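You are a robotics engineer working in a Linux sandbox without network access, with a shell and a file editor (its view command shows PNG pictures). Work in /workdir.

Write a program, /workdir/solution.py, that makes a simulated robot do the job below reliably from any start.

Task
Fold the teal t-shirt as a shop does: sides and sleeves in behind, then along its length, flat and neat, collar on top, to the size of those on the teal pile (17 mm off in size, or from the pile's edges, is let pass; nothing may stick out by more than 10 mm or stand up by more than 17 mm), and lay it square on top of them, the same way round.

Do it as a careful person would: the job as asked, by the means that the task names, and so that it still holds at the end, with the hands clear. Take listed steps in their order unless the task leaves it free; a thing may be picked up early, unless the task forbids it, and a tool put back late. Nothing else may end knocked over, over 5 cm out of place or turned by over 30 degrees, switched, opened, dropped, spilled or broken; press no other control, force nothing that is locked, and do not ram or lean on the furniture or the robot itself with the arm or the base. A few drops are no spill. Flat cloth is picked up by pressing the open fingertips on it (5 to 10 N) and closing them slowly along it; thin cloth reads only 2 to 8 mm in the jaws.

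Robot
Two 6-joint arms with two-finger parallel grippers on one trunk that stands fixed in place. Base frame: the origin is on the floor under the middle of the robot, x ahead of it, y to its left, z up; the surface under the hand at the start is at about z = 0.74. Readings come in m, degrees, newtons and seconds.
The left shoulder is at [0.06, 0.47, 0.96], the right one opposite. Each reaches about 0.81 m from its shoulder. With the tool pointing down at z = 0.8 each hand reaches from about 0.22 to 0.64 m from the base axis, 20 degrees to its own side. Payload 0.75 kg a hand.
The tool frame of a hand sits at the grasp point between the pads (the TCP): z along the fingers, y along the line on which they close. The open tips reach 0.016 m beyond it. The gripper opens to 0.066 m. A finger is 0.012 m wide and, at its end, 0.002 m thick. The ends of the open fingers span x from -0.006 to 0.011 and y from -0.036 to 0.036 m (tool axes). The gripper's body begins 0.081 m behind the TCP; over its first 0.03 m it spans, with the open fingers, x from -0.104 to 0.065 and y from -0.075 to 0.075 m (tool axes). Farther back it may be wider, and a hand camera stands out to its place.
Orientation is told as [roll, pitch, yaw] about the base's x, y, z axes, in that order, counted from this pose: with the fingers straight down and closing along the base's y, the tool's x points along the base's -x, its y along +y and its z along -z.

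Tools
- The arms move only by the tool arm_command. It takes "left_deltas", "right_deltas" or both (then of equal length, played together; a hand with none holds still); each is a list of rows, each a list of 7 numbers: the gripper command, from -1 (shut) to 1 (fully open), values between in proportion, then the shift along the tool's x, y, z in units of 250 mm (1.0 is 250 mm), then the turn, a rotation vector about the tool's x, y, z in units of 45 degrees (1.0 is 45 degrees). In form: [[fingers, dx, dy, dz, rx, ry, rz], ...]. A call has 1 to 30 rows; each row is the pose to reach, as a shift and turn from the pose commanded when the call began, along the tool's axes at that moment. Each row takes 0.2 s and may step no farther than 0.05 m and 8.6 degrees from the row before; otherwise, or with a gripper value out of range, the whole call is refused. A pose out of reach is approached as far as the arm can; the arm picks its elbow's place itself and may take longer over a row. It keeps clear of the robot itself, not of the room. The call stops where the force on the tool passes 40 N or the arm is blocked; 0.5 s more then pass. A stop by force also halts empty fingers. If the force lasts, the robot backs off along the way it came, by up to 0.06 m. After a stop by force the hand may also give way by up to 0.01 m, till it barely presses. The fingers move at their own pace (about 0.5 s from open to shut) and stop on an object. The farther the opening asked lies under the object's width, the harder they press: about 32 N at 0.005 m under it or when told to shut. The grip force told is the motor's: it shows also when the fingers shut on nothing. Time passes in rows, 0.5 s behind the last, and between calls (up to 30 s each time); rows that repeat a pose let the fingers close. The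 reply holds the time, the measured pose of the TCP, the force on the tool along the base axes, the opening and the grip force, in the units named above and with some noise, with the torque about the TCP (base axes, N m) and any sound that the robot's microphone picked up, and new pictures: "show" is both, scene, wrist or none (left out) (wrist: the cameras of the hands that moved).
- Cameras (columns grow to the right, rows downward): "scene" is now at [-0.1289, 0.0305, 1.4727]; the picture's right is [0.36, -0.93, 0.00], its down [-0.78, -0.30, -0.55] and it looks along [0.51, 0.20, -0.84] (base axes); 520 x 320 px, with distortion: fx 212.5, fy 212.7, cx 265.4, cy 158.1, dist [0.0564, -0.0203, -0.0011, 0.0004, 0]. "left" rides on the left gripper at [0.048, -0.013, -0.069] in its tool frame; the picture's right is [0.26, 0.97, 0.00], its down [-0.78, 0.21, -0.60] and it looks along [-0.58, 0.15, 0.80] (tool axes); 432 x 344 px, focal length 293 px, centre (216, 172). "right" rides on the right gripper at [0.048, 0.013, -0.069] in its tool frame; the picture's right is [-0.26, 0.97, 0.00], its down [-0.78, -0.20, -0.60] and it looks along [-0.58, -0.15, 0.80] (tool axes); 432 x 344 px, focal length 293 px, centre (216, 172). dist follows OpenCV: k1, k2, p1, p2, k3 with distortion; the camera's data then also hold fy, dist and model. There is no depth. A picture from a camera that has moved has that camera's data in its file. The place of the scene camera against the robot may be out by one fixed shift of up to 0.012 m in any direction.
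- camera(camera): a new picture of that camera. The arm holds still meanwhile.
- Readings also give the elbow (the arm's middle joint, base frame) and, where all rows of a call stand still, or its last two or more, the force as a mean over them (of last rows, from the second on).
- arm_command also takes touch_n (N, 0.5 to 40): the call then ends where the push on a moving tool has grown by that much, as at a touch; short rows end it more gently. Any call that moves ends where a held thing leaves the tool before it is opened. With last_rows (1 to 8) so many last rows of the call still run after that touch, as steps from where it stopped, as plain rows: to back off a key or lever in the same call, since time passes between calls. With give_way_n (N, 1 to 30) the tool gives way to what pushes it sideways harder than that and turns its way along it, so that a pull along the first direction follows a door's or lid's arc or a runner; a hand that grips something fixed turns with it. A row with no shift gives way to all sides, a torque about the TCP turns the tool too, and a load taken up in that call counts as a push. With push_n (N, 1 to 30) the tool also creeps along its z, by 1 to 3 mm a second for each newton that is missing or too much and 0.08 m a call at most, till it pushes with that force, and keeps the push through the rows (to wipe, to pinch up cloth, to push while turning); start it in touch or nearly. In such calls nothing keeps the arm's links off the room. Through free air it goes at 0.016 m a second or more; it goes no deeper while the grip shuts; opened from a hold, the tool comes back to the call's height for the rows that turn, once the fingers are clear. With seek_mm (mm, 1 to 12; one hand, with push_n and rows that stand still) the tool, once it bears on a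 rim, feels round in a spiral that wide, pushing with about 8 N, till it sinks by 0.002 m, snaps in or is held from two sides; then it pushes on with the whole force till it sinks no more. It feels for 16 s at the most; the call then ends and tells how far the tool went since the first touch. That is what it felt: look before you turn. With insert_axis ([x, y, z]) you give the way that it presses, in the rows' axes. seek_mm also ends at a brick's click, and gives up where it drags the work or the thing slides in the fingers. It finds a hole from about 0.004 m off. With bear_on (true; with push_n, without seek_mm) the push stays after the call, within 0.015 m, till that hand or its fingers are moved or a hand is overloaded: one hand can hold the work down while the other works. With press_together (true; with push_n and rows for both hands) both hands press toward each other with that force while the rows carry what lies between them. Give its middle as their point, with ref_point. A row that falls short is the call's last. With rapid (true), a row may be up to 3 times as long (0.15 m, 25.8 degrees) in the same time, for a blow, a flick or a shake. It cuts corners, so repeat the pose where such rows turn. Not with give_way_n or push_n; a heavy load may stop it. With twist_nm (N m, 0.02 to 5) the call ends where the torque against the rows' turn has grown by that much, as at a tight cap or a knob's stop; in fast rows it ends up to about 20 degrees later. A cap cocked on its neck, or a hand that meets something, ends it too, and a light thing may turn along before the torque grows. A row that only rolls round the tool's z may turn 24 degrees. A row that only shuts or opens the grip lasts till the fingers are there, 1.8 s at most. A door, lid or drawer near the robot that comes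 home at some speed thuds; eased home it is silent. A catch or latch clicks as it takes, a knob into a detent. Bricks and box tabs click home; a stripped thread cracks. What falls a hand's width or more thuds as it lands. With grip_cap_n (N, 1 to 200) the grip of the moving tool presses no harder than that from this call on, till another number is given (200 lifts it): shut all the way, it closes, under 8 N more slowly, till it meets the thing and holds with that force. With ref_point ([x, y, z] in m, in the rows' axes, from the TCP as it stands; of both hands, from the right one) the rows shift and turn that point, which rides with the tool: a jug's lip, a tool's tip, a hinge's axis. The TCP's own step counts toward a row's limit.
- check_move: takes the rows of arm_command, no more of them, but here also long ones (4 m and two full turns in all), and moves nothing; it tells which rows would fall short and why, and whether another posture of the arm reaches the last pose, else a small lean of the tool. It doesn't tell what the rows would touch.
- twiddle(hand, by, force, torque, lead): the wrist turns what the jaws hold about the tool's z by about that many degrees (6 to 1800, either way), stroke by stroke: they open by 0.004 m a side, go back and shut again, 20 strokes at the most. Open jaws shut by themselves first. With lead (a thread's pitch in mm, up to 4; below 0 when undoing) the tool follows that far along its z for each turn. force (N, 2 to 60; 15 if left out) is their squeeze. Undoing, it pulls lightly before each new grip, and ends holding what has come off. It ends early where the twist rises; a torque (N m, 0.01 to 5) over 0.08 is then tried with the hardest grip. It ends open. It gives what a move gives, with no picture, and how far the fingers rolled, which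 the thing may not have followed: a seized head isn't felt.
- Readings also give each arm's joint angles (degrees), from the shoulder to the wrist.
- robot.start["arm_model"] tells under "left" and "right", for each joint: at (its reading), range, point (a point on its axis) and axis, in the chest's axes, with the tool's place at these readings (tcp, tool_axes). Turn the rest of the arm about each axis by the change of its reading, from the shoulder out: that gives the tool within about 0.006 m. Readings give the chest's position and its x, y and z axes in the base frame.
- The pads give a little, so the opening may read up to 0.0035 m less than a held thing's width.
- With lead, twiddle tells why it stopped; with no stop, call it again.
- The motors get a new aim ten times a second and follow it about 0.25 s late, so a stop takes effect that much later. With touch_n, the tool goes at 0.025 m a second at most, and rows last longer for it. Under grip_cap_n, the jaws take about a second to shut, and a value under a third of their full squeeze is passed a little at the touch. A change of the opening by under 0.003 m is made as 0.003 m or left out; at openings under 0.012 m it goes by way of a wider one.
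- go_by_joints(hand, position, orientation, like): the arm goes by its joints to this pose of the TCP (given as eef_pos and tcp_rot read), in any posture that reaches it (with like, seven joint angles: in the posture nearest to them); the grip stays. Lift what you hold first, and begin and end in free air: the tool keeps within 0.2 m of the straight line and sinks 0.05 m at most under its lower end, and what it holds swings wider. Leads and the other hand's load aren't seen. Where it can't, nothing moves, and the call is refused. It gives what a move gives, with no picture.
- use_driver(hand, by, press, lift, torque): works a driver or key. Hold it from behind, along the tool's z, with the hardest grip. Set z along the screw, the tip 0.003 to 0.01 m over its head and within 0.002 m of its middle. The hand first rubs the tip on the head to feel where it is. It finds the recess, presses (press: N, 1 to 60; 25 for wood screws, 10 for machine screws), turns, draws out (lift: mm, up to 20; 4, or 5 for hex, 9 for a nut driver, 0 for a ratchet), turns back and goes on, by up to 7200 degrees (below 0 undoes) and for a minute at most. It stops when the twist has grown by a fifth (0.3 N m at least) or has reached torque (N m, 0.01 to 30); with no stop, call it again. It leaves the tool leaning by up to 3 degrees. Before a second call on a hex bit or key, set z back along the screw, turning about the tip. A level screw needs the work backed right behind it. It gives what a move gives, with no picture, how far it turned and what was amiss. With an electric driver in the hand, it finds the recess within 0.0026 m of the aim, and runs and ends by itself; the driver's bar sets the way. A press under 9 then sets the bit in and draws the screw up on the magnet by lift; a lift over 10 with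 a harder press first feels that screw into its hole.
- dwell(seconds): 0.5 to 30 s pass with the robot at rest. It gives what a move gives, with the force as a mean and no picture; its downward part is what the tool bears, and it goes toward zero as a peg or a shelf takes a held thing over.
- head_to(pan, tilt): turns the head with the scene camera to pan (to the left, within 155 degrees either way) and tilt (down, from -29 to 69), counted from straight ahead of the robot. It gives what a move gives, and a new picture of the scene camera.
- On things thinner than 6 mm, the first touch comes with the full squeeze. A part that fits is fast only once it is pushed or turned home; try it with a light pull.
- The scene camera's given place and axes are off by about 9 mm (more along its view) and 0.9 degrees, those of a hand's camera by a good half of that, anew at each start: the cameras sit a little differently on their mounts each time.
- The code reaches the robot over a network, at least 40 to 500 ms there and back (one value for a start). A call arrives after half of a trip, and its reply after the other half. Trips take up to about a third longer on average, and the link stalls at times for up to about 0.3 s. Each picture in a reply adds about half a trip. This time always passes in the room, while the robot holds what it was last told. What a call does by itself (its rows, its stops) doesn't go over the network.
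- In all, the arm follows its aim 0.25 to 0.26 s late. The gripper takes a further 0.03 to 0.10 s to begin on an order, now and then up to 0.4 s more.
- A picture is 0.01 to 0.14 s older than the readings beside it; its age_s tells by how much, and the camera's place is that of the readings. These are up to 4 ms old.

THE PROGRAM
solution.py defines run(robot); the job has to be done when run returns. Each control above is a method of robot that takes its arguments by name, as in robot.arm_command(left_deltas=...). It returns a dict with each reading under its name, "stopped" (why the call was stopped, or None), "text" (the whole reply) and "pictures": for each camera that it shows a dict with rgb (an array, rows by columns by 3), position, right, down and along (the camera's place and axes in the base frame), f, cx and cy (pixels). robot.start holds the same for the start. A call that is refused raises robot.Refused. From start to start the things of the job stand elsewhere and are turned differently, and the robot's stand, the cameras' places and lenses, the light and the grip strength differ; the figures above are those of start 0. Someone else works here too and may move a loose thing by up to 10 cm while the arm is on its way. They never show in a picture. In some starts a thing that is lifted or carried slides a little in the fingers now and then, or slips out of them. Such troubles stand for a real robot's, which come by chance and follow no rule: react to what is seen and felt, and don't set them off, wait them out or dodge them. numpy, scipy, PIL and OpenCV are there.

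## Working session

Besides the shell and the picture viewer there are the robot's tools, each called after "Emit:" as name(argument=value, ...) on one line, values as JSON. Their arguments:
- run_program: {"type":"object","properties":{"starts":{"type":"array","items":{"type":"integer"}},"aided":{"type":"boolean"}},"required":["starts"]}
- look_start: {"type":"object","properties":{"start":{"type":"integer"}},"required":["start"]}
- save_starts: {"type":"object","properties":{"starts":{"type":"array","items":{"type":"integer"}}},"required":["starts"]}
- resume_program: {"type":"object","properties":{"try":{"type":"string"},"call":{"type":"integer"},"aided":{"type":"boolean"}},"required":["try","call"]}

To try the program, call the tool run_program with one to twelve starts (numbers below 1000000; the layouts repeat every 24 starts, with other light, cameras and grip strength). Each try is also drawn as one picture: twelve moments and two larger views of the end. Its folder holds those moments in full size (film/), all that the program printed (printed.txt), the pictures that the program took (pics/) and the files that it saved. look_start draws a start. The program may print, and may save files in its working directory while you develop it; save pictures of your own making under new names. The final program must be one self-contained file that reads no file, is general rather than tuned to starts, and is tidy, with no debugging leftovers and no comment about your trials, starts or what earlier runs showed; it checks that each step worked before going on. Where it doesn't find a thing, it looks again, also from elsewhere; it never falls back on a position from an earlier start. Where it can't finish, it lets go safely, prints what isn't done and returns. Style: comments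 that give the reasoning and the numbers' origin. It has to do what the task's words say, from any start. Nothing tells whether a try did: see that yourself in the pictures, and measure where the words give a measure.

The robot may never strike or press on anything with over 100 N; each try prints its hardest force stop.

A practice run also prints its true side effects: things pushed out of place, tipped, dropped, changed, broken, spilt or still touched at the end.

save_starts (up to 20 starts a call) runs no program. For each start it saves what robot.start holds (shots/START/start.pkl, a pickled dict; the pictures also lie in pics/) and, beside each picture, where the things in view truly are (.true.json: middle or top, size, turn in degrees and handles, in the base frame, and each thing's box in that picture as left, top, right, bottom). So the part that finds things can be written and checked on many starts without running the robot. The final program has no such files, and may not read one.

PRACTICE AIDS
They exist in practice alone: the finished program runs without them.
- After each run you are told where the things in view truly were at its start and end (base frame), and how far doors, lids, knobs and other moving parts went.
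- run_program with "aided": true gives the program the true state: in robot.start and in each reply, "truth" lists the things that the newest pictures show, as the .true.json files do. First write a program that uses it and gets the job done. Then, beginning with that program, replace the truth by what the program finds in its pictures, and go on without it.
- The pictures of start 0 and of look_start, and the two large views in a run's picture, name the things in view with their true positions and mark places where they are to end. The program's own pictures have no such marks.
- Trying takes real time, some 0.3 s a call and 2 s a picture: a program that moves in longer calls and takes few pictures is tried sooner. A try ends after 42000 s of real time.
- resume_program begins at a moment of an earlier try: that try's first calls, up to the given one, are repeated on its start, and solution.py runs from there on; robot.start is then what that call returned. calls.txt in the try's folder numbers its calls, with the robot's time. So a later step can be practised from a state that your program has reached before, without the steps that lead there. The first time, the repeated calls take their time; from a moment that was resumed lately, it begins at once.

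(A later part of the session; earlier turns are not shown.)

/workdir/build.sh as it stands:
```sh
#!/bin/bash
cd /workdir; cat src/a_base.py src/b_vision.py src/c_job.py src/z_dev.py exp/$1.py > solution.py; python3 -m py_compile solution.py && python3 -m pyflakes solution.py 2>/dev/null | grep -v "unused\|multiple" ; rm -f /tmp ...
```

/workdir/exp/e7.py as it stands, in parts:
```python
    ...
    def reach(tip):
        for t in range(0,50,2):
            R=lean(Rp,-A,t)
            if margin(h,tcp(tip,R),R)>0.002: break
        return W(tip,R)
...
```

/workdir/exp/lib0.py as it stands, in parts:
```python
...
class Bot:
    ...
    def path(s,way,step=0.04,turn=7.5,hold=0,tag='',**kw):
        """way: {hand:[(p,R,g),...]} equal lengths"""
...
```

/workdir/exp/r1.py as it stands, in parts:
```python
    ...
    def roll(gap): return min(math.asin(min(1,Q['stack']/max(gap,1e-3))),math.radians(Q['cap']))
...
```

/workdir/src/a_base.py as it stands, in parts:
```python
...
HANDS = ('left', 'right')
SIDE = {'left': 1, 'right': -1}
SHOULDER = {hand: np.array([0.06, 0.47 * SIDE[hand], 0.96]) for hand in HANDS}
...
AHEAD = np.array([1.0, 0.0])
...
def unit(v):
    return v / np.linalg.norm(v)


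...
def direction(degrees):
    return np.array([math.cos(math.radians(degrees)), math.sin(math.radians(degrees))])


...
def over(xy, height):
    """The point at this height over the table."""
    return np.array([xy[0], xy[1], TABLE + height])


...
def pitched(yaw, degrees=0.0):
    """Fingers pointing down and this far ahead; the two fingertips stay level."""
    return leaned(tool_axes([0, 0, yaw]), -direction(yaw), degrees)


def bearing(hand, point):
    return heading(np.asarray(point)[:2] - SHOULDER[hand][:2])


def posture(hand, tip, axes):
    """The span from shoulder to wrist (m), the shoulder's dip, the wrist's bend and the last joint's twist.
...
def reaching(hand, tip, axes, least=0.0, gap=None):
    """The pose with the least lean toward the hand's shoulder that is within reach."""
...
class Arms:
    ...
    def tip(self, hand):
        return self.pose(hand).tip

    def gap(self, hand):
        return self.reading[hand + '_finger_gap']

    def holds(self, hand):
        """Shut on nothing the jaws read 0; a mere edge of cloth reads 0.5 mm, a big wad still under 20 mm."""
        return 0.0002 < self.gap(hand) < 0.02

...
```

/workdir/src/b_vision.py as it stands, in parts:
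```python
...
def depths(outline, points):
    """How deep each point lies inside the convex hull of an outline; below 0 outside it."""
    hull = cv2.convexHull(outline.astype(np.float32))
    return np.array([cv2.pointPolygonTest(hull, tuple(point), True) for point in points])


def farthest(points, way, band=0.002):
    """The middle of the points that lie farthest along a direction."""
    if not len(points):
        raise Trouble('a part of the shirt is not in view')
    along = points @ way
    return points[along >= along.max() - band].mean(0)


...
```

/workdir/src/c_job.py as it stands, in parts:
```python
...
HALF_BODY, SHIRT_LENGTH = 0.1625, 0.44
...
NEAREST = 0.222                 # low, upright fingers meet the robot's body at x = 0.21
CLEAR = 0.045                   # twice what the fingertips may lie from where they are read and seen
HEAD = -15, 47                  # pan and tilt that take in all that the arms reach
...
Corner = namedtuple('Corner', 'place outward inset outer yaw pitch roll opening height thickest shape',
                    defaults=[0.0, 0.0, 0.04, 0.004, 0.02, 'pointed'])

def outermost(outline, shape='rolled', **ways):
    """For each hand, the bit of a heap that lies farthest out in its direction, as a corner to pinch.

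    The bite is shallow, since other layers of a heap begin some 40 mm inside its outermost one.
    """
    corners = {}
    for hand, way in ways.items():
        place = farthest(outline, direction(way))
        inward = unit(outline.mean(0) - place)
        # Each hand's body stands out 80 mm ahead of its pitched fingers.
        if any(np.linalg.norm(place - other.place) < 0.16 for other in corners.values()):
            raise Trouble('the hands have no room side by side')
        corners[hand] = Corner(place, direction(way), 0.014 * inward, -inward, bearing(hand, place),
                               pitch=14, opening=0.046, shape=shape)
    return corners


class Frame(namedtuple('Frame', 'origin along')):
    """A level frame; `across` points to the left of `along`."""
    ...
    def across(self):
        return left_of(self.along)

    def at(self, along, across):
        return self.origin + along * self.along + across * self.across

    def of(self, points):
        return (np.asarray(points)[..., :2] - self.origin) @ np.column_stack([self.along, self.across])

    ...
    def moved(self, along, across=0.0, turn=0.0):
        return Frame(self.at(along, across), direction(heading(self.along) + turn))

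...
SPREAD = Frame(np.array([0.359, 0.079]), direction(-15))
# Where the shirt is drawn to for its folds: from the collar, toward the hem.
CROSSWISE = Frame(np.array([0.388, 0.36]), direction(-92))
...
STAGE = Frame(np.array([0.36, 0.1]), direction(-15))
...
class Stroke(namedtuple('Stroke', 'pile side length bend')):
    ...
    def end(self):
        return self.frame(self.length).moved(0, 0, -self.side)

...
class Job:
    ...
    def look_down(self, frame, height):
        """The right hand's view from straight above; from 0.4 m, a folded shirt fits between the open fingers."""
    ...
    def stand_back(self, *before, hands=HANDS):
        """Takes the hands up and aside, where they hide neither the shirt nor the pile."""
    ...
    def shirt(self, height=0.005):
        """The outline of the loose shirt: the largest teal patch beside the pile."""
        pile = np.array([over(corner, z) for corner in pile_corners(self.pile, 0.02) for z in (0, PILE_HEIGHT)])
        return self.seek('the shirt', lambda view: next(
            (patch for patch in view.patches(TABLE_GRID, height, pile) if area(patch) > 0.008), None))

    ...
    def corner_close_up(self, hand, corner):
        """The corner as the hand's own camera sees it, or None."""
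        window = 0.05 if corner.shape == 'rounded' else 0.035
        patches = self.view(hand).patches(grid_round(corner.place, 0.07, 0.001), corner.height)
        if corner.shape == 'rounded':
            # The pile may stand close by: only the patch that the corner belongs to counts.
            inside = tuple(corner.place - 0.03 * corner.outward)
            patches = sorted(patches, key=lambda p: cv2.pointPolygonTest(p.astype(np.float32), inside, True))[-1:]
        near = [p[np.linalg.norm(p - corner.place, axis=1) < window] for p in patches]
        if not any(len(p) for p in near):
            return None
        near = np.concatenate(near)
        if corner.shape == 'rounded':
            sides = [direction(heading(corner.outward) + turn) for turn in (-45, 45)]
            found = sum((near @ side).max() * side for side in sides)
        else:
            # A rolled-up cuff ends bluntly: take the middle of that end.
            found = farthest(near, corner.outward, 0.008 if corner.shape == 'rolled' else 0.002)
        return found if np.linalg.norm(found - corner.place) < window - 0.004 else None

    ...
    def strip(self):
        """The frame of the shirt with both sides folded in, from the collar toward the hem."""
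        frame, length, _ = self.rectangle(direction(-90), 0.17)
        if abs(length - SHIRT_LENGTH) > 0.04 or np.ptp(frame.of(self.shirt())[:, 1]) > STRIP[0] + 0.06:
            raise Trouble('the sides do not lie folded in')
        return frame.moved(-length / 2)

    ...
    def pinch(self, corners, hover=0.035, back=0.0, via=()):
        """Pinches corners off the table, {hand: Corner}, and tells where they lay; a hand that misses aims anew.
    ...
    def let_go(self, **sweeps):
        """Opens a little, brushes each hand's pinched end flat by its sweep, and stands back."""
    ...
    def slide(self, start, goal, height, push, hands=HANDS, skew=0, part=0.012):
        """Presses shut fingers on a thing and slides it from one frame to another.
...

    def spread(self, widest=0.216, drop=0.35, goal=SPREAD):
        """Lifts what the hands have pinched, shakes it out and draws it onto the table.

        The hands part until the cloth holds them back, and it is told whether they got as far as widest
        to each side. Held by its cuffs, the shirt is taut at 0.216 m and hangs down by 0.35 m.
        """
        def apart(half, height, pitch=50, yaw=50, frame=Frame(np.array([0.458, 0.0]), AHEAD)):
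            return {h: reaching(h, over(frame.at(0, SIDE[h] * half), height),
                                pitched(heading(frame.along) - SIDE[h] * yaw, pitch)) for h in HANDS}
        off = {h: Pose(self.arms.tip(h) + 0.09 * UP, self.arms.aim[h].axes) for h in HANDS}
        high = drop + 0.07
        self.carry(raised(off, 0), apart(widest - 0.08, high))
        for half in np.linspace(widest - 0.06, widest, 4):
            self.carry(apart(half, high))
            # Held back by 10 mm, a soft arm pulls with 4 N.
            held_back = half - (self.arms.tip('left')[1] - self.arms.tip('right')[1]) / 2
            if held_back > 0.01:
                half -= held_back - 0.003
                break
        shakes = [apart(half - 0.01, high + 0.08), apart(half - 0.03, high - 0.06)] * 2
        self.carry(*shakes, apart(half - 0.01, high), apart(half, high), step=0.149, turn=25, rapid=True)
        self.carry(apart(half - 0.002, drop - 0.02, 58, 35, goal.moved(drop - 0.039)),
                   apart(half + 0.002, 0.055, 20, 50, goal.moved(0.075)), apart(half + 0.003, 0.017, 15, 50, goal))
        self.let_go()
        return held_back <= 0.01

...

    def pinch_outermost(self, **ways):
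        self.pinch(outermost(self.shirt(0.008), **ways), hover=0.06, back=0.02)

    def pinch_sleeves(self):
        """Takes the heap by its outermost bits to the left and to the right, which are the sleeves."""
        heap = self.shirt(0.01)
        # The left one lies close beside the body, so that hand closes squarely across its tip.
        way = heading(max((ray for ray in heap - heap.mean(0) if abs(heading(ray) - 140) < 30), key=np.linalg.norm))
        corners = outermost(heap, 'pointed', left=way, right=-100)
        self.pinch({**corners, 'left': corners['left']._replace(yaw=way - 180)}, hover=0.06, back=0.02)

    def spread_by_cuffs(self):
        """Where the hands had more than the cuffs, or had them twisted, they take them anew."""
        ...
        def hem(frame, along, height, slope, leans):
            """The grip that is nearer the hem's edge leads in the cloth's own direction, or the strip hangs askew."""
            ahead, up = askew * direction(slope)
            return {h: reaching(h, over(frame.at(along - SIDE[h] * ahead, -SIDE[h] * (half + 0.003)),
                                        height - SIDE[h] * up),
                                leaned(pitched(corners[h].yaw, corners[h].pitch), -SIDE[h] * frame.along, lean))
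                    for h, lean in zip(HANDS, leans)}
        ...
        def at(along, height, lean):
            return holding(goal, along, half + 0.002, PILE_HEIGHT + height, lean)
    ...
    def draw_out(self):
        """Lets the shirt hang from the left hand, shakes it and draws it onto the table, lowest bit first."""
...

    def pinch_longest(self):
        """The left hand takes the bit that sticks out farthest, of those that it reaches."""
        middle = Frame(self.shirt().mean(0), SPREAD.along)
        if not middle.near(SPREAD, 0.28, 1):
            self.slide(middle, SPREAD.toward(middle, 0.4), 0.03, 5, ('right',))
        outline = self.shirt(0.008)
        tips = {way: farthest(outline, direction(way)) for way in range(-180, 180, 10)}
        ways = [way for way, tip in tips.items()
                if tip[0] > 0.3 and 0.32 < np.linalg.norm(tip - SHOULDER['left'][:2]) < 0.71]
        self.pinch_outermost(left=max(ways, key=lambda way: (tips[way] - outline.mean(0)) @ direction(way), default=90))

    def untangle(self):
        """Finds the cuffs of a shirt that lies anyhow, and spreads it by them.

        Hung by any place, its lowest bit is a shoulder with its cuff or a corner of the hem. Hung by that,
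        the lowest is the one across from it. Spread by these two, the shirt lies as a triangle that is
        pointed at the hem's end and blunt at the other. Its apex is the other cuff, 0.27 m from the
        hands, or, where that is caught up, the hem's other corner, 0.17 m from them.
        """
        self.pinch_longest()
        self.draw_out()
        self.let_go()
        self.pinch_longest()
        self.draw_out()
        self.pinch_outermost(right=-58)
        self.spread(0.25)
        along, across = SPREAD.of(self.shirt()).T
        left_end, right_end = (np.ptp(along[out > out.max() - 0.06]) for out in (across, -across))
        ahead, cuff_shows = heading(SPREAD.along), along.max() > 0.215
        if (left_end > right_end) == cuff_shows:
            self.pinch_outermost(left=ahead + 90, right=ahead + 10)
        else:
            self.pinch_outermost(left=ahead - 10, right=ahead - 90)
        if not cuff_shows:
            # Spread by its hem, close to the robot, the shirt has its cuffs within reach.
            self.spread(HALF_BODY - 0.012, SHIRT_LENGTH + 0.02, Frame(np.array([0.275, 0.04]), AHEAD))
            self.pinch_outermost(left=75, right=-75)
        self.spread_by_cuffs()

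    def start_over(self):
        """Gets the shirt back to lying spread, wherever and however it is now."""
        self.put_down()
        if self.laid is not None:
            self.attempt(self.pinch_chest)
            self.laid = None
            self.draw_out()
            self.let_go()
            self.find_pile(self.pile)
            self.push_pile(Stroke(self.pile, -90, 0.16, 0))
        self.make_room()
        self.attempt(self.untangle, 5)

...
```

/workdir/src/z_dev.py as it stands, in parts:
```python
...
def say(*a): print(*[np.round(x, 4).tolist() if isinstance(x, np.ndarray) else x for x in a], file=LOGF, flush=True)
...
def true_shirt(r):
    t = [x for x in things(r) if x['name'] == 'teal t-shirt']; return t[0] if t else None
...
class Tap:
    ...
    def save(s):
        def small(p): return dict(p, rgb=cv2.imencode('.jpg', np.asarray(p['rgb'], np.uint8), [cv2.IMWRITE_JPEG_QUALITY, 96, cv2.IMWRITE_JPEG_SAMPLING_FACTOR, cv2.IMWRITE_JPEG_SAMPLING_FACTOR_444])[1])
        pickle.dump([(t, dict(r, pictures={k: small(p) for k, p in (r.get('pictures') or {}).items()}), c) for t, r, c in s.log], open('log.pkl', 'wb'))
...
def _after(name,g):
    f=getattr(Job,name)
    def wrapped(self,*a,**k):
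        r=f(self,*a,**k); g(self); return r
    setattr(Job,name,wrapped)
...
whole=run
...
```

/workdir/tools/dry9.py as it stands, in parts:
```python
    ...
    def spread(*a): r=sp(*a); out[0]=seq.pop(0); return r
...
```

```bash
cd /workdir; python3 - <<'E'
p='/workdir/src/c_job.py'; s=open(p).read()
def rep(a,b):
    global s
    assert s.count(a)==1,(s.count(a),a)
    s=s.replace(a,b)
rep('''CLEAR = 0.045 ''','''REACH = 0.7                     # from its shoulder, a hand pinches this far out, pitched by 42 degrees
CLEAR = 0.045 ''')
rep("def outermost(outline, shape='rolled', **ways):","def outermost(outline, shape='heaped', **ways):")
rep('''        corners[hand] = Corner(place, direction(way), 0.014 * inward, -inward, bearing(hand, place),
                               pitch=14, opening=0.046, shape=shape)
''','''        # Close to its shoulder, a pitched hand would be in line with the forearm, and the wrist would lock.
        pitch = np.interp(np.linalg.norm(place - SHOULDER[hand][:2]), (0.28, 0.42), (0, 14))
        corners[hand] = Corner(place, direction(way), 0.014 * inward, -inward, bearing(hand, place), pitch,
                               opening=0.046, shape=shape)
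''')
rep('''# Where the shirt is drawn to for its folds''','''# The same while they have not found both cuffs yet: all its corners have to end within reach.
NEARBY = Frame(np.array([0.32, 0.05]), AHEAD)
# Where the shirt is drawn to for its folds''')
rep('''        window = 0.05 if corner.shape == 'rounded' else 0.035
''','''        # The higher a corner stands, the farther it may be from where the scene camera sees it.
        window = {'pointed': 0.035, 'rolled': 0.035, 'rounded': 0.05, 'heaped': 0.062}[corner.shape]
''')
rep('''0.008 if corner.shape == 'rolled' else 0.002)''','''0.002 if corner.shape == 'pointed' else 0.008)''')
rep('''    def pinch_outermost(self, **ways):
        self.pinch(''','''    def pinch_outermost(self, **ways):
        """Each hand takes the outermost bit in its direction; if need be, the other one first slides that nearer."""
        for hand, other in HANDS, HANDS[::-1]:
            if hand in ways and not self.arms.holds(other):
                outline = self.shirt(0.008)
                place = farthest(outline, direction(ways[hand]))
                ray = SHOULDER[hand][:2] - place
                if np.linalg.norm(ray) > REACH:
                    start = Frame(place + 0.05 * unit(outline.mean(0) - place), direction(bearing(other, place)))
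                    goal = Frame(start.origin + ray - (REACH - 0.045) * unit(ray), start.along)
                    self.slide(start, goal, 0.025, 5, (other,))
        self.pinch(''')
a=s.index('    def pinch_longest(self):'); b=s.index('    def start_over(self):')
s=s[:a]+'''    def pinch_longest(self):
        """The left hand takes the bit that sticks out farthest, of those that it reaches; or else the nearest."""
        outline = self.shirt(0.008)
        middle = outline.mean(0)
        tips = {way: farthest(outline, direction(way)) for way in range(-180, 180, 10)}
        ways = [way for way, tip in tips.items()
                if tip[0] > 0.3 and 0.32 < np.linalg.norm(tip - SHOULDER['left'][:2]) < REACH]
        self.pinch_outermost(left=max(ways, key=lambda way: (tips[way] - middle) @ direction(way),
                                      default=bearing('left', middle) + 180))

    def untangle(self):
        """Finds the cuffs of a shirt that lies anyhow, and spreads it by them.

        Hung by any place, its lowest bit is a cuff, the collar or a corner of the hem. Hung by that, the
        lowest is the one across from it. Spread by these two, the shirt shows a third corner between
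        them, toward the hem's end. An armpit lies to one side of that corner, and to the other its
        fellow: the other cuff if it is a cuff, or else the hem's other corner.
        """
        self.pinch_longest()
        self.draw_out()
        self.let_go()
        self.pinch_longest()
        self.draw_out()
        self.pinch_outermost(right=-58)
        self.spread(NEARBY, 0.25)
        outline = self.shirt()
        (along, across), dents = NEARBY.of(outline).T, depths(outline, outline)
        armpit = np.argmax(dents * (along > 0.06))
        beside = np.roll(across, -armpit)[np.roll(dents, -armpit) < 0.003][[0, -1]]
        hem_side, armpit_side = np.sign([min(beside, key=abs), across[armpit]])
        self.pinch_outermost(**{h: 27 * hem_side if SIDE[h] == armpit_side else 112 * SIDE[h] for h in HANDS})
        if hem_side != armpit_side:
            self.spread(NEARBY, HALF_BODY - 0.012, SHIRT_LENGTH + 0.02)
            self.pinch_outermost(left=75, right=-75)
        self.spread_by_cuffs()

'''+s[b:]
rep("def spread(self, widest=0.216, drop=0.35, goal=SPREAD):","def spread(self, goal=SPREAD, widest=0.216, drop=0.35):")
open(p,'w').write(s)
E
sed -i 's/^TRI=.*/TRI=poly(NEARBY,[(0,0.24),(0.21,0.11),(0.13,-0.11),(0.19,-0.2),(0,-0.24)])/; s/^TRI2=.*/TRI2=poly(NEARBY,[(0,0.24),(0.2,0.15),(0.28,-0.1),(0.25,-0.12),(0.15,-0.11),(0,-0.24)])/' tools/dry9.py; python3 tools/dry9.py | tail -22
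cat > /tmp/r.py <<'E'
import sys; sys.path.insert(0,'/workdir/tools')
from core import *
g=NEARBY
for h in HANDS:
  for half,H,pi,yaw,f in (0.148,0.44,58,35,g.moved(0.421)),(0.2,0.33,58,35,g.moved(0.311)),(0.253,0.017,15,50,g),(0.252,0.055,20,50,g.moved(0.075)):
    p=reaching(h,over(f.at(0,SIDE[h]*half),H),pitched(-SIDE[h]*yaw,pi)); print(h,np.round(posture(h,p.tip,p.axes),3),round(np.degrees(np.arccos(-p.axes[2,2]))))
E
python3 /tmp/r.py
```

```text
start_over.put_down.let_go.stand_back              {'slack': 0.012, 'j7': 34.998, 'bend': 82.728, 'gap': 0.756, 'near': 0.24, 'low': 0.418}
start_over.attempt.pinch_chest                     {'slack': 0.008, 'j7': 13.958, 'bend': 41.859, 'gap': 0.288, 'near': 0.255, 'low': 0.115}
start_over.attempt.pinch_chest.close_on            {'slack': 0.008, 'j7': 0.0, 'bend': 46.0, 'gap': 0.324, 'near': 0.704, 'low': 0.115}
start_over.attempt.pinch_chest.carry               {'slack': 0.01, 'j7': 0.0, 'bend': 51.787, 'gap': 0.303, 'near': 0.704, 'low': 0.155}
start_over.draw_out.carry                          {'slack': 0.005, 'j7': 6.953, 'bend': 23.59, 'gap': 0.244, 'near': 0.292, 'low': 0.09}
start_over.let_go.stand_back                       {'slack': 0.012, 'j7': 34.998, 'bend': 23.809, 'gap': 0.643, 'near': 0.24, 'low': 0.091}
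start_over.push_pile                               {'slack': 0.006, 'j7': 152.7, 'bend': 72.043, 'gap': 0.337, 'near': 0.251, 'low': 0.057}
start_over.push_pile.glide                         {'slack': 0.005, 'j7': 152.7, 'bend': 64.663, 'gap': 0.422, 'near': 0.381, 'low': 0.047}
start_over.push_pile.stand_back                    {'slack': 0.006, 'j7': 152.338, 'bend': 70.29, 'gap': 0.337, 'near': 0.241, 'low': 0.062}
start_over.attempt.untangle.pinch_longest.pinch_outermost.pinch {'slack': 0.007, 'j7': 14.204, 'bend': 48.824, 'gap': 0.365, 'near': 0.257, 'low': 0.059}
start_over.attempt.untangle.pinch_longest.pinch_outermost.pinch.close_on {'slack': 0.007, 'j7': 0.708, 'bend': 52.014, 'gap': 0.405, 'near': 0.638, 'low': 0.059}
start_over.attempt.untangle.draw_out.carry         {'slack': 0.006, 'j7': 6.953, 'bend': 23.59, 'gap': 0.314, 'near': 0.292, 'low': 0.09}
start_over.attempt.untangle.let_go.stand_back      {'slack': 0.012, 'j7': 34.998, 'bend': 23.809, 'gap': 0.643, 'near': 0.24, 'low': 0.091}
start_over.attempt.untangle.pinch_outermost.pinch  {'slack': -0.017, 'j7': 20.645, 'bend': 24.647, 'gap': 0.066, 'near': 0.243, 'low': 0.014}
start_over.attempt.untangle.pinch_outermost.pinch.close_on {'slack': -0.017, 'j7': 2.222, 'bend': 27.713, 'gap': 0.066, 'near': 0.327, 'low': 0.014}
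start_over.attempt.untangle.spread.spread.carry    {'slack': -0.004, 'j7': 119.12, 'bend': 6.461, 'gap': 0.073, 'near': 0.292, 'low': 0.047}
start_over.attempt.untangle.spread.spread.let_go.stand_back {'slack': 0.038, 'j7': 45.285, 'bend': 12.462, 'gap': 0.175, 'near': 0.241, 'low': 0.071}
start_over.attempt.untangle.pinch_outermost.slide.press {'slack': 0.014, 'j7': 14.168, 'bend': 68.07, 'gap': 0.482, 'near': 0.265, 'low': 0.097}
start_over.attempt.untangle.pinch_outermost.slide.press.glide {'slack': 0.009, 'j7': 18.211, 'bend': 68.07, 'gap': 0.419, 'near': 0.554, 'low': 0.097}
start_over.attempt.untangle.pinch_outermost.slide.press.stand_back {'slack': 0.009, 'j7': 23.41, 'bend': 68.851, 'gap': 0.359, 'near': 0.241, 'low': 0.127}
start_over.attempt.untangle.spread_by_cuffs.spread.spread.carry {'slack': 0.005, 'j7': 65.189, 'bend': 22.939, 'gap': 0.23, 'near': 0.328, 'low': 0.07}
start_over.attempt.untangle.spread_by_cuffs.spread.spread.let_go.stand_back {'slack': 0.04, 'j7': 63.495, 'bend': 23.856, 'gap': 0.306, 'near': 0.241, 'low': 0.071}
left [ 0.592 39.663 31.08  35.787] 78
left [ 0.491 15.971 29.32  42.899] 58
left [ 0.256 13.631 12.259 45.743] 15
left [ 0.311 13.446 21.394 52.595] 20
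right [  0.595  49.122   7.433 -95.143] 98
right [  0.523  23.351  27.831 -17.163] 58
right [ 0.317 20.122 16.777 -9.097] 15
right [  0.359  19.697  22.632 -24.095] 20
```

```bash
cd /workdir; python3 - <<'E'
p='/workdir/src/c_job.py'; s=open(p).read()
def rep(a,b):
    global s
    assert s.count(a)==1,(s.count(a),a)
    s=s.replace(a,b)
rep("goal.moved(drop - 0.039)","goal.moved(0.136 + drop / 2)")
rep("NEARBY = Frame(np.array([0.32, 0.05]), AHEAD)","NEARBY = Frame(np.array([0.325, 0.04]), AHEAD)")
open(p,'w').write(s)
E
cat > exp/p9.py <<'E'
def held(j):
    T=true_shirt(j.arms.reading)
    if T:
        C=np.array(T['own_corners']+[T['neck']])
        say('HELD',*[(h[0],round(1000*j.arms.gap(h),1),np.round(1000*np.linalg.norm(C-j.arms.tip(h),axis=1)).astype(int).tolist()) for h in HANDS if j.arms.holds(h)],'span',round(1000*np.linalg.norm(j.arms.tip('left')-j.arms.tip('right'))))
_after('carry',held)
class Enough(Exception): pass
_T0=time.time()
def _cap(name,limit):
    f=getattr(Job,name)
    def wrapped(self,*a,**k):
        self.robot.save()
        if time.time()-_T0>limit: raise Enough()
        return f(self,*a,**k)
    setattr(Job,name,wrapped)
_cap('untangle',95*60); _cap('fold_far_side',115*60); _cap('lay_crosswise',110*60)
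def _peek(f,h):
    def g(j): j.look_down(f,h); j.stand_back()
    return g
_after('stage',_peek(STAGE,0.02))
def job(robot):
    say('variant 0')
    try: whole(robot)
    except Enough: print('cut by the harness')
E
./build.sh p9; python3 tools/dry9.py | grep -E "spread|ok"; python3 tools/dry8.py | awk '{print $1,$3}' | tail -42 | sort -k2 -n | head -5; cat tools/d6.py
```

```text
ok Frame(origin=array([ 0.375, -0.35 ]), along=array([1., 0.]))
ok Frame(origin=array([ 0.375, -0.35 ]), along=array([1., 0.]))
start_over.attempt.untangle.spread.spread.carry    {'slack': -0.003, 'j7': 54.668, 'bend': 12.908, 'gap': 0.071, 'near': 0.292, 'low': 0.05}
start_over.attempt.untangle.spread.spread.let_go.stand_back {'slack': 0.039, 'j7': 41.043, 'bend': 13.109, 'gap': 0.175, 'near': 0.241, 'low': 0.071}
start_over.attempt.untangle.spread_by_cuffs.spread.spread.carry {'slack': 0.005, 'j7': 65.189, 'bend': 22.939, 'gap': 0.23, 'near': 0.338, 'low': 0.07}
start_over.attempt.untangle.spread_by_cuffs.spread.spread.let_go.stand_back {'slack': 0.04, 'j7': 63.495, 'bend': 23.856, 'gap': 0.306, 'near': 0.241, 'low': 0.071}
[ -0.42]
[ -0.32]
{'slack': 'j7':
fetch_pile.slide.slide.press 0.004,
fetch_pile.slide.slide.press.glide 0.004,
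exec(open('tools/y2.py').read().split("if __name__")[0])
mm=lambda v:np.round(1000*np.asarray(v)).astype(int)
for run in sys.argv[1].split(','):
  for s,L in logs(run):
    corr=pickle.load(open(f'/workdir/runs/{run}_start{s}/state.pkl','rb'))[0]
    downs=[i for i,(t,r,_) in enumerate(L) if 'from_above' in t and 'right' in (r.get('pictures') or {})]
    if len(downs)<2: continue
    def see(i,h):
        V=View(L[i][1]['pictures']['right'],corr['right'])
        return [x for x in folded_shirts(V,grid_round(BENCH.origin,0.2,0.001),h) if x[0].near(BENCH,0.1,25)][0]
    g,bare=see(downs[0],PILE_HEIGHT); f,o=see(downs[-1],PILE_HEIGHT+0.013)
    hull=cv2.convexHull(bare.astype(np.float32))
    out=np.array([p for p in o if cv2.pointPolygonTest(hull,tuple(p),True)<0]+[f.origin])
    q=g.of(out); w=f.of(out)
    print(run,s,'n',len(out),'over',mm(np.max(np.abs(q)-(0.1145,0.0945),axis=0)),'size',mm(np.ptp(q,axis=0)),'own',mm(w.min(0)),mm(w.max(0)),'print',np.round(np.array(g.way_to(f))*(1000,1000,1)))
```

Emit:
run_program(starts=[372,373,374,375,376,377,378,379,384,385,386,388], aided=true)

```text
start 372: the program ran to its end; ended at 772 s after 272 calls; force stops 0; side effects: tee pile was pushed out of place; picture: runs/099_start372/film.png
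truly, at the start (base frame, m): teal t-shirt middle [0.519, 0.008, 0.768], its own corners (two of the hem, then the upper outer ends) [[0.463, 0.041, 0.742], [0.469, -0.051, 0.742], [0.492, -0.085, 0.741], [0.497, 0.098, 0.741]], the middle of its top edge [0.611, -0.037, 0.742], 20% lying open
truly, at the end (base frame, m): teal t-shirt middle [0.319, 0.211, 0.759], its own corners (two of the hem, then the upper outer ends) [[0.342, 0.08, 0.742], [0.44, 0.055, 0.754], [0.298, 0.308, 0.764], [0.313, 0.259, 0.741]], the middle of its top edge [0.327, 0.276, 0.755], 26% lying open; folded teal t-shirt middle [0.397, -0.351, 0.792], turned -87.0 degrees; folded teal t-shirt middle [0.403, -0.354, 0.771], turned -86.0 degrees; folded teal t-shirt middle [0.408, -0.351, 0.75], turned -87.0 degrees
Starting over, since a side of the shirt sticks out.
Starting over, since a side of the shirt sticks out.
cut by the harness

start 373: the program ran to its end; ended at 980 s after 302 calls; force stops 0; side effects: none; picture: runs/099_start373/film.png
truly, at the start (base frame, m): teal t-shirt middle [0.447, 0.078, 0.768], its own corners (two of the hem, then the upper outer ends) [[0.382, 0.09, 0.742], [0.419, 0.006, 0.742], [0.452, -0.018, 0.741], [0.395, 0.156, 0.741]], the middle of its top edge [0.548, 0.068, 0.742], 21% lying open; folded teal t-shirt middle [0.417, -0.444, 0.792], turned -116.0 degrees; folded teal t-shirt middle [0.416, -0.448, 0.771], turned -115.0 degrees; folded teal t-shirt middle [0.423, -0.444, 0.75], turned -118.0 degrees
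truly, at the end (base frame, m): teal t-shirt middle [0.423, -0.441, 0.814], its own corners (two of the hem, then the upper outer ends) [[0.52, -0.457, 0.81], [0.481, -0.51, 0.809], [0.481, -0.415, 0.82], [0.397, -0.493, 0.814]], the middle of its top edge [0.539, -0.479, 0.802], 27% lying open; folded teal t-shirt middle [0.431, -0.438, 0.792], turned -113.0 degrees; folded teal t-shirt middle [0.431, -0.443, 0.771], turned -111.0 degrees; folded teal t-shirt middle [0.437, -0.44, 0.75], turned -112.0 degrees
Starting over, since the shirt does not lie square on the pile.
Done: the shirt lies folded on the pile.

start 374: the program ran to its end; ended at 890 s after 323 calls; force stops 0; side effects: tee pile was pushed out of place; picture: runs/099_start374/film.png
truly, at the start (base frame, m): teal t-shirt middle [0.485, 0.049, 0.768], its own corners (two of the hem, then the upper outer ends) [[0.42, 0.058, 0.742], [0.46, -0.024, 0.742], [0.493, -0.047, 0.741], [0.43, 0.125, 0.741]], the middle of its top edge [0.586, 0.041, 0.742], 20% lying open; folded teal t-shirt middle [0.475, -0.495, 0.792], turned -120.0 degrees
truly, at the end (base frame, m): teal t-shirt middle [0.316, 0.197, 0.759], its own corners (two of the hem, then the upper outer ends) [[0.344, 0.098, 0.742], [0.372, 0.032, 0.743], [0.395, 0.123, 0.759], [0.308, 0.223, 0.741]], the middle of its top edge [0.333, 0.229, 0.746], 27% lying open; folded teal t-shirt middle [0.392, -0.349, 0.792], turned -87.0 degrees; folded teal t-shirt middle [0.4, -0.354, 0.771], turned -86.0 degrees; folded teal t-shirt middle [0.405, -0.35, 0.75], turned -87.0 degrees
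Starting over, since the shirt does not lie square on the pile.
Starting over, since the shirt does not lie square on the pile.
cut by the harness

start 375: the program ran to its end; ended at 430 s after 143 calls; force stops 0; side effects: none; picture: runs/099_start375/film.png
truly, at the start (base frame, m): teal t-shirt middle [0.474, -0.141, 0.768], its own corners (two of the hem, then the upper outer ends) [[0.409, -0.131, 0.742], [0.448, -0.214, 0.742], [0.481, -0.237, 0.741], [0.42, -0.064, 0.741]], the middle of its top edge [0.575, -0.15, 0.742], 21% lying open
truly, at the end (base frame, m): teal t-shirt middle [0.578, -0.63, 0.814], its own corners (two of the hem, then the upper outer ends) [[0.696, -0.638, 0.807], [0.648, -0.73, 0.808], [0.644, -0.597, 0.823], [0.555, -0.695, 0.811]], the middle of its top edge [0.683, -0.668, 0.804], 26% lying open
Done: the shirt lies folded on the pile.

start 376: the program ran to its end; ended at 485 s after 140 calls; force stops 0; side effects: none; picture: runs/099_start376/film.png
truly, at the start (base frame, m): teal t-shirt middle [0.433, -0.032, 0.768], its own corners (two of the hem, then the upper outer ends) [[0.368, -0.02, 0.742], [0.405, -0.104, 0.742], [0.438, -0.128, 0.741], [0.381, 0.046, 0.741]], the middle of its top edge [0.534, -0.042, 0.742], 20% lying open
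truly, at the end (base frame, m): teal t-shirt middle [0.459, -0.533, 0.814], its own corners (two of the hem, then the upper outer ends) [[0.559, -0.572, 0.807], [0.497, -0.614, 0.809], [0.532, -0.534, 0.82], [0.433, -0.599, 0.81]], the middle of its top edge [0.546, -0.61, 0.804], 28% lying open; folded teal t-shirt middle [0.462, -0.537, 0.792], turned -131.0 degrees; folded teal t-shirt middle [0.461, -0.54, 0.771], turned -130.0 degrees; folded teal t-shirt middle [0.464, -0.545, 0.75], turned -130.0 degrees
Done: the shirt lies folded on the pile.

start 377: the program ran to its end; ended at 401 s after 131 calls; force stops 1, the hardest at 40 N; side effects: none; picture: runs/099_start377/film.png
truly, at the start (base frame, m): teal t-shirt middle [0.455, -0.091, 0.768], its own corners (two of the hem, then the upper outer ends) [[0.392, -0.074, 0.742], [0.422, -0.161, 0.742], [0.452, -0.188, 0.741], [0.41, -0.009, 0.741]], the middle of its top edge [0.555, -0.11, 0.742], 20% lying open
truly, at the end (base frame, m): teal t-shirt middle [0.506, -0.567, 0.815], its own corners (two of the hem, then the upper outer ends) [[0.617, -0.518, 0.807], [0.595, -0.592, 0.808], [0.531, -0.52, 0.827], [0.525, -0.633, 0.815]], the middle of its top edge [0.615, -0.561, 0.804], 26% lying open; folded teal t-shirt middle [0.513, -0.564, 0.792], turned -84.0 degrees; folded teal t-shirt middle [0.521, -0.567, 0.771], turned -82.0 degrees
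Done: the shirt lies folded on the pile.

start 378: the program ran to its end; ended at 836 s after 347 calls; force stops 0; side effects: tee pile was pushed out of place; picture: runs/099_start378/film.png
truly, at the start (base frame, m): teal t-shirt middle [0.395, -0.105, 0.768], its own corners (two of the hem, then the upper outer ends) [[0.33, -0.096, 0.742], [0.37, -0.179, 0.742], [0.404, -0.201, 0.741], [0.34, -0.029, 0.741]], the middle of its top edge [0.496, -0.112, 0.742], 21% lying open; folded teal t-shirt middle [0.42, -0.523, 0.792], turned -90.0 degrees; folded teal t-shirt middle [0.425, -0.53, 0.771], turned -89.0 degrees; folded teal t-shirt middle [0.429, -0.525, 0.75], turned -92.0 degrees
truly, at the end (base frame, m): teal t-shirt middle [0.373, -0.201, 0.816], its own corners (two of the hem, then the upper outer ends) [[0.474, -0.256, 0.804], [0.435, -0.171, 0.818], [0.402, -0.229, 0.82], [0.406, -0.217, 0.831]], the middle of its top edge [0.485, -0.252, 0.808], 26% lying open; folded teal t-shirt middle [0.375, -0.199, 0.792], turned -87.0 degrees; folded teal t-shirt middle [0.372, -0.19, 0.771], turned -87.0 degrees
Starting over, since a corner is not where it was seen.
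Starting over, since a corner cannot be reached.
Starting over, since a folded shirt with its print on top is not in view.
Stopped, since a folded shirt with its print on top is not in view. Not done: spreading the shirt anew, folding the first side in, folding the second side in, folding the shirt along its length, turning the folded shirt, fetching the pile, laying the shirt square on the pile.
The pile may not be in its place, since a folded shirt with its print on top is not in view.

start 379: the program ran to its end; ended at 552 s after 185 calls; force stops 1, the hardest at 48 N; side effects: none; picture: runs/099_start379/film.png
truly, at the start (base frame, m): teal t-shirt middle [0.407, 0.089, 0.768], its own corners (two of the hem, then the upper outer ends) [[0.342, 0.094, 0.742], [0.388, 0.014, 0.742], [0.423, -0.006, 0.741], [0.348, 0.161, 0.741]], the middle of its top edge [0.509, 0.089, 0.742], 20% lying open; folded teal t-shirt middle [0.428, -0.391, 0.792], turned -73.0 degrees; folded teal t-shirt middle [0.434, -0.396, 0.771], turned -72.0 degrees; folded teal t-shirt middle [0.438, -0.386, 0.75], turned -74.0 degrees
truly, at the end (base frame, m): teal t-shirt middle [0.393, -0.066, 0.748], its own corners (two of the hem, then the upper outer ends) [[0.522, 0.162, 0.742], [0.602, -0.128, 0.742], [0.333, -0.239, 0.765], [0.276, 0.095, 0.749]], the middle of its top edge [0.373, -0.092, 0.752], 65% lying open; folded teal t-shirt middle [0.384, -0.343, 0.792], turned -86.0 degrees; folded teal t-shirt middle [0.402, -0.358, 0.771], turned -84.0 degrees; folded teal t-shirt middle [0.407, -0.354, 0.75], turned -85.0 degrees
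Starting over, since the shirt does not lie square on the pile.
cut by the harness

start 384: the program ran to its end; ended at 411 s after 136 calls; force stops 0; side effects: none; picture: runs/099_start384/film.png
truly, at the start (base frame, m): teal t-shirt middle [0.423, 0.073, 0.768], its own corners (two of the hem, then the upper outer ends) [[0.37, 0.112, 0.742], [0.367, 0.02, 0.742], [0.386, -0.016, 0.741], [0.41, 0.166, 0.741]], the middle of its top edge [0.51, 0.02, 0.742], 21% lying open; folded teal t-shirt middle [0.45, -0.391, 0.792], turned -94.0 degrees; folded teal t-shirt middle [0.453, -0.4, 0.771], turned -93.0 degrees; folded teal t-shirt middle [0.459, -0.397, 0.75], turned -95.0 degrees
truly, at the end (base frame, m): teal t-shirt middle [0.431, -0.392, 0.815], its own corners (two of the hem, then the upper outer ends) [[0.541, -0.359, 0.806], [0.515, -0.434, 0.805], [0.479, -0.35, 0.819], [0.421, -0.46, 0.812]], the middle of its top edge [0.547, -0.394, 0.804], 25% lying open; folded teal t-shirt middle [0.447, -0.391, 0.792], turned -95.0 degrees; folded teal t-shirt middle [0.452, -0.403, 0.771], turned -94.0 degrees; folded teal t-shirt middle [0.456, -0.401, 0.75], turned -95.0 degrees
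Done: the shirt lies folded on the pile.

start 385: the program ran to its end; ended at 338 s after 114 calls; force stops 0; side effects: none; picture: runs/099_start385/film.png
truly, at the start (base frame, m): teal t-shirt middle [0.398, 0.022, 0.768], its own corners (two of the hem, then the upper outer ends) [[0.335, 0.039, 0.742], [0.365, -0.048, 0.742], [0.395, -0.075, 0.741], [0.353, 0.104, 0.741]], the middle of its top edge [0.498, 0.003, 0.742], 21% lying open
truly, at the end (base frame, m): teal t-shirt middle [0.475, -0.481, 0.815], its own corners (two of the hem, then the upper outer ends) [[0.574, -0.404, 0.808], [0.546, -0.499, 0.811], [0.516, -0.425, 0.819], [0.494, -0.54, 0.818]], the middle of its top edge [0.591, -0.465, 0.804], 27% lying open; folded teal t-shirt middle [0.49, -0.485, 0.792], turned -89.0 degrees; folded teal t-shirt middle [0.497, -0.492, 0.771], turned -88.0 degrees; folded teal t-shirt middle [0.5, -0.489, 0.75], turned -90.0 degrees
Done: the shirt lies folded on the pile.

start 386: the program ran to its end; ended at 351 s after 122 calls; force stops 0; side effects: none; picture: runs/099_start386/film.png
truly, at the start (base frame, m): teal t-shirt middle [0.386, -0.03, 0.768], its own corners (two of the hem, then the upper outer ends) [[0.321, -0.022, 0.742], [0.363, -0.104, 0.742], [0.397, -0.125, 0.741], [0.329, 0.045, 0.741]], the middle of its top edge [0.487, -0.034, 0.742], 20% lying open; folded teal t-shirt middle [0.357, -0.592, 0.792], turned -117.0 degrees; folded teal t-shirt middle [0.356, -0.596, 0.771], turned -116.0 degrees; folded teal t-shirt middle [0.363, -0.593, 0.75], turned -119.0 degrees
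truly, at the end (base frame, m): teal t-shirt middle [0.349, -0.583, 0.813], its own corners (two of the hem, then the upper outer ends) [[0.471, -0.579, 0.807], [0.401, -0.681, 0.807], [0.404, -0.561, 0.823], [0.338, -0.644, 0.812]], the middle of its top edge [0.453, -0.633, 0.804], 28% lying open; folded teal t-shirt middle [0.356, -0.588, 0.792], turned -120.0 degrees; folded teal t-shirt middle [0.357, -0.595, 0.771], turned -117.0 degrees; folded teal t-shirt middle [0.364, -0.592, 0.75], turned -119.0 degrees
Done: the shirt lies folded on the pile.

start 388: the program ran to its end; ended at 816 s after 292 calls; force stops 0; side effects: none; picture: runs/099_start388/film.png
truly, at the start (base frame, m): teal t-shirt middle [0.535, -0.14, 0.768], its own corners (two of the hem, then the upper outer ends) [[0.474, -0.116, 0.742], [0.494, -0.205, 0.742], [0.521, -0.235, 0.741], [0.499, -0.054, 0.741]], the middle of its top edge [0.632, -0.17, 0.742], 20% lying open
truly, at the end (base frame, m): teal t-shirt middle [0.548, -0.544, 0.814], its own corners (two of the hem, then the upper outer ends) [[0.636, -0.462, 0.808], [0.639, -0.567, 0.808], [0.566, -0.49, 0.83], [0.579, -0.593, 0.812]], the middle of its top edge [0.662, -0.516, 0.803], 27% lying open; folded teal t-shirt middle [0.548, -0.538, 0.792], turned -76.0 degrees; folded teal t-shirt middle [0.553, -0.537, 0.771], turned -75.0 degrees
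Starting over, since the shirt does not lie square on the pile.
Done: the shirt lies folded on the pile.
```

```bash
cd /workdir; for s in 372 373 374 375 376 377 378 379 384 385 386 388; do echo "=== $s"; python3 - <<E
import re
last=''
out=[]
for l in open('/workdir/runs/099_start$s/log.txt'):
    m=re.match(r'\[(\d+)\] (\S+) \S+ t=(\S+) real=(\d+)(.*)',l)
    if m:
        tag=[x for x in m[2].split('.') if x not in ('job','attempt')][0]
        if tag in('open_heap','fold_first_side','fold_far_side','fold_length','stage','fetch_pile','lay_on_pile','return_pile','start_over') and tag!=last: out.append(f"{tag}[{m[1]}]@{int(m[4])//60}"); last=tag
        if 'stopped' in m[5] or "robot's body" in m[5] or "posture" in m[5]: out.append('\n   '+l.strip()[:250]+'\n')
        end=int(m[4])//60
    elif l.startswith('MISHAP'): out.append('\n   '+l.strip()+'\n')
    elif 'half_folded' in l: out.append('hf='+l.split()[-1])
print(' '.join(out),'end',end)
E
done
```

```text
=== 372
open_heap[9]@0 fold_first_side[21]@10 hf=True fold_far_side[34]@20 fold_length[41]@22 stage[50]@32 fetch_pile[56]@36 lay_on_pile[71]@38 
   [79] lay_on_pile.attempt.turn_onto_pile.pinch.close_on! both t=224.0 real=2438 stopped in row 7 (right hand): the held thing left the tool; the commanded pose is now the measured one
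 
   MISHAP lay_on_pile a side of the shirt sticks out
 start_over[108]@56 fold_first_side[174]@88 hf=True fold_far_side[197]@95 fold_length[204]@97 stage[213]@99 fetch_pile[219]@100 lay_on_pile[225]@100 
   MISHAP lay_on_pile a side of the shirt sticks out
 start_over[261]@106 end 109
=== 373
open_heap[9]@0 fold_first_side[21]@9 hf=True fold_far_side[34]@22 fold_length[41]@26 stage[50]@35 fetch_pile[56]@40 lay_on_pile[71]@41 
   MISHAP lay_on_pile the shirt does not lie square on the pile
 start_over[107]@63 
   MISHAP open_hem the shirt did not come open
 fold_first_side[198]@102 
   [200] fold_first_side.attempt.pinch_open_side.pinch both t=627.5 real=6188  ["left hand out of reach, approached as far as the arm can: row 1 (row 1: the arm would meet the robot's body; short by 0.011 m and 2.0 degrees)"]
 
   MISHAP pinch a corner cannot be reached
 hf=False hf=True fold_far_side[228]@109 fold_length[235]@111 stage[244]@113 fetch_pile[250]@115 lay_on_pile[256]@115 return_pile[292]@123 end 124
=== 374
open_heap[9]@0 fold_first_side[21]@9 hf=True fold_far_side[44]@25 fold_length[52]@31 stage[71]@44 fetch_pile[77]@48 lay_on_pile[95]@50 
   MISHAP lay_on_pile the shirt does not lie square on the pile
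 start_over[131]@66 fold_first_side[182]@88 
   MISHAP pinch the cloth does not come into the fingers
 hf=False hf=True fold_far_side[239]@102 fold_length[247]@103 stage[264]@107 fetch_pile[270]@108 lay_on_pile[276]@108 
   MISHAP lay_on_pile the shirt does not lie square on the pile
 start_over[312]@114 end 117
=== 375
open_heap[9]@0 fold_first_side[21]@10 hf=True fold_far_side[39]@27 fold_length[46]@32 stage[55]@39 fetch_pile[61]@42 lay_on_pile[85]@44 
   [93] lay_on_pile.attempt.turn_onto_pile.pinch.close_on! both t=279.7 real=2811 stopped in row 7 (left hand): the held thing left the tool; the commanded pose is now the measured one
 return_pile[122]@64 end 69
=== 376
open_heap[9]@0 fold_first_side[21]@12 hf=True fold_far_side[34]@24 fold_length[41]@28 stage[50]@39 fetch_pile[56]@42 lay_on_pile[74]@44 return_pile[110]@66 end 76
=== 377
open_heap[9]@0 fold_first_side[21]@12 hf=True fold_far_side[39]@27 fold_length[47]@32 stage[56]@40 fetch_pile[62]@43 
   [72] fetch_pile.drag_pile.slide.press.glide! right t=219.4 real=2634 stopped in row 6 (right hand): the force on the tool passed its limit at 40 N (the readings are from after the stop); the commanded pose is now the measured one
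 lay_on_pile[86]@45 return_pile[122]@63 end 67
=== 378
open_heap[9]@0 fold_first_side[21]@9 hf=True fold_far_side[34]@18 fold_length[41]@21 stage[50]@27 fetch_pile[56]@31 lay_on_pile[71]@32 
   [79] lay_on_pile.attempt.turn_onto_pile.pinch.close_on! both t=204.4 real=2143 stopped in row 7 (left hand): the held thing left the tool; the commanded pose is now the measured one
 
   MISHAP carry a move was cut short
 
   MISHAP pinch a corner is not where it was seen
 start_over[89]@42 fold_first_side[132]@67 
   [134] fold_first_side.attempt.pinch_open_side.pinch both t=346.7 real=4062  ["left hand out of reach, approached as far as the arm can: row 1 (row 1: the arm would meet the robot's body; short by 0.009 m and 1.0 degrees)"]
 
   MISHAP pinch a corner cannot be reached
 
   [138] fold_first_side.attempt.pinch_open_side.pinch both t=357.5 real=4092  ["left hand out of reach, approached as far as the arm can: row 1 (row 1: the arm would meet the robot's body; short by 0.004 m and 1.0 degrees)"]
 
   MISHAP pinch a corner cannot be reached
 start_over[140]@68 fold_first_side[180]@84 hf=False hf=False hf=True fold_far_side[234]@100 fold_length[241]@101 stage[250]@103 fetch_pile[256]@104 lay_on_pile[262]@104 
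   MISHAP seek a folded shirt with its print on top is not in view
 start_over[303]@110 
   MISHAP seek a folded shirt with its print on top is not in view
 
   MISHAP seek a folded shirt with its print on top is not in view
 
   MISHAP seek a folded shirt with its print on top is not in view
 
   MISHAP seek a folded shirt with its print on top is not in view
 end 111
=== 379
open_heap[9]@0 fold_first_side[21]@11 hf=True fold_far_side[34]@22 fold_length[41]@27 stage[50]@37 fetch_pile[56]@41 lay_on_pile[68]@42 
   MISHAP lay_on_pile the shirt does not lie square on the pile
 start_over[104]@61 
   MISHAP open_hem the shirt did not come open
 
   [184] start_over.attempt.untangle.pinch_outermost.pinch both t=547.5 real=5895 stopped in row 2 (right hand): the force on the tool passed its limit at 48 N (the readings are from after the stop); the commanded pose is now the measured one
 
   MISHAP pinch a corner cannot be reached
 end 98
=== 384
open_heap[9]@0 fold_first_side[21]@9 hf=False hf=False hf=True fold_far_side[60]@41 fold_length[67]@44 stage[76]@53 fetch_pile[82]@57 lay_on_pile[91]@57 return_pile[127]@72 end 75
=== 385
open_heap[9]@0 fold_first_side[21]@8 hf=True fold_far_side[34]@17 fold_length[41]@21 stage[50]@31 fetch_pile[56]@35 lay_on_pile[71]@37 return_pile[107]@56 end 60
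=== 386
open_heap[9]@0 fold_first_side[21]@9 hf=True fold_far_side[34]@19 fold_length[41]@23 stage[50]@31 fetch_pile[56]@35 lay_on_pile[77]@37 
   [85] lay_on_pile.attempt.turn_onto_pile.pinch.close_on! both t=247.6 real=2406 stopped in row 7 (left hand): the held thing left the tool; the commanded pose is now the measured one
 return_pile[114]@58 end 62
=== 388
open_heap[9]@0 fold_first_side[21]@12 hf=True fold_far_side[34]@21 fold_length[42]@25 stage[51]@32 fetch_pile[57]@36 lay_on_pile[78]@38 
   [86] lay_on_pile.attempt.turn_onto_pile.pinch.close_on! both t=248.5 real=2481 stopped in row 7 (right hand): the held thing left the tool; the commanded pose is now the measured one
 
   MISHAP lay_on_pile the shirt does not lie square on the pile
 start_over[115]@59 
   MISHAP open_hem the shirt did not come open
 fold_first_side[205]@98 hf=True fold_far_side[218]@100 fold_length[225]@101 stage[234]@103 fetch_pile[240]@104 lay_on_pile[249]@105 return_pile[285]@110 end 112
```

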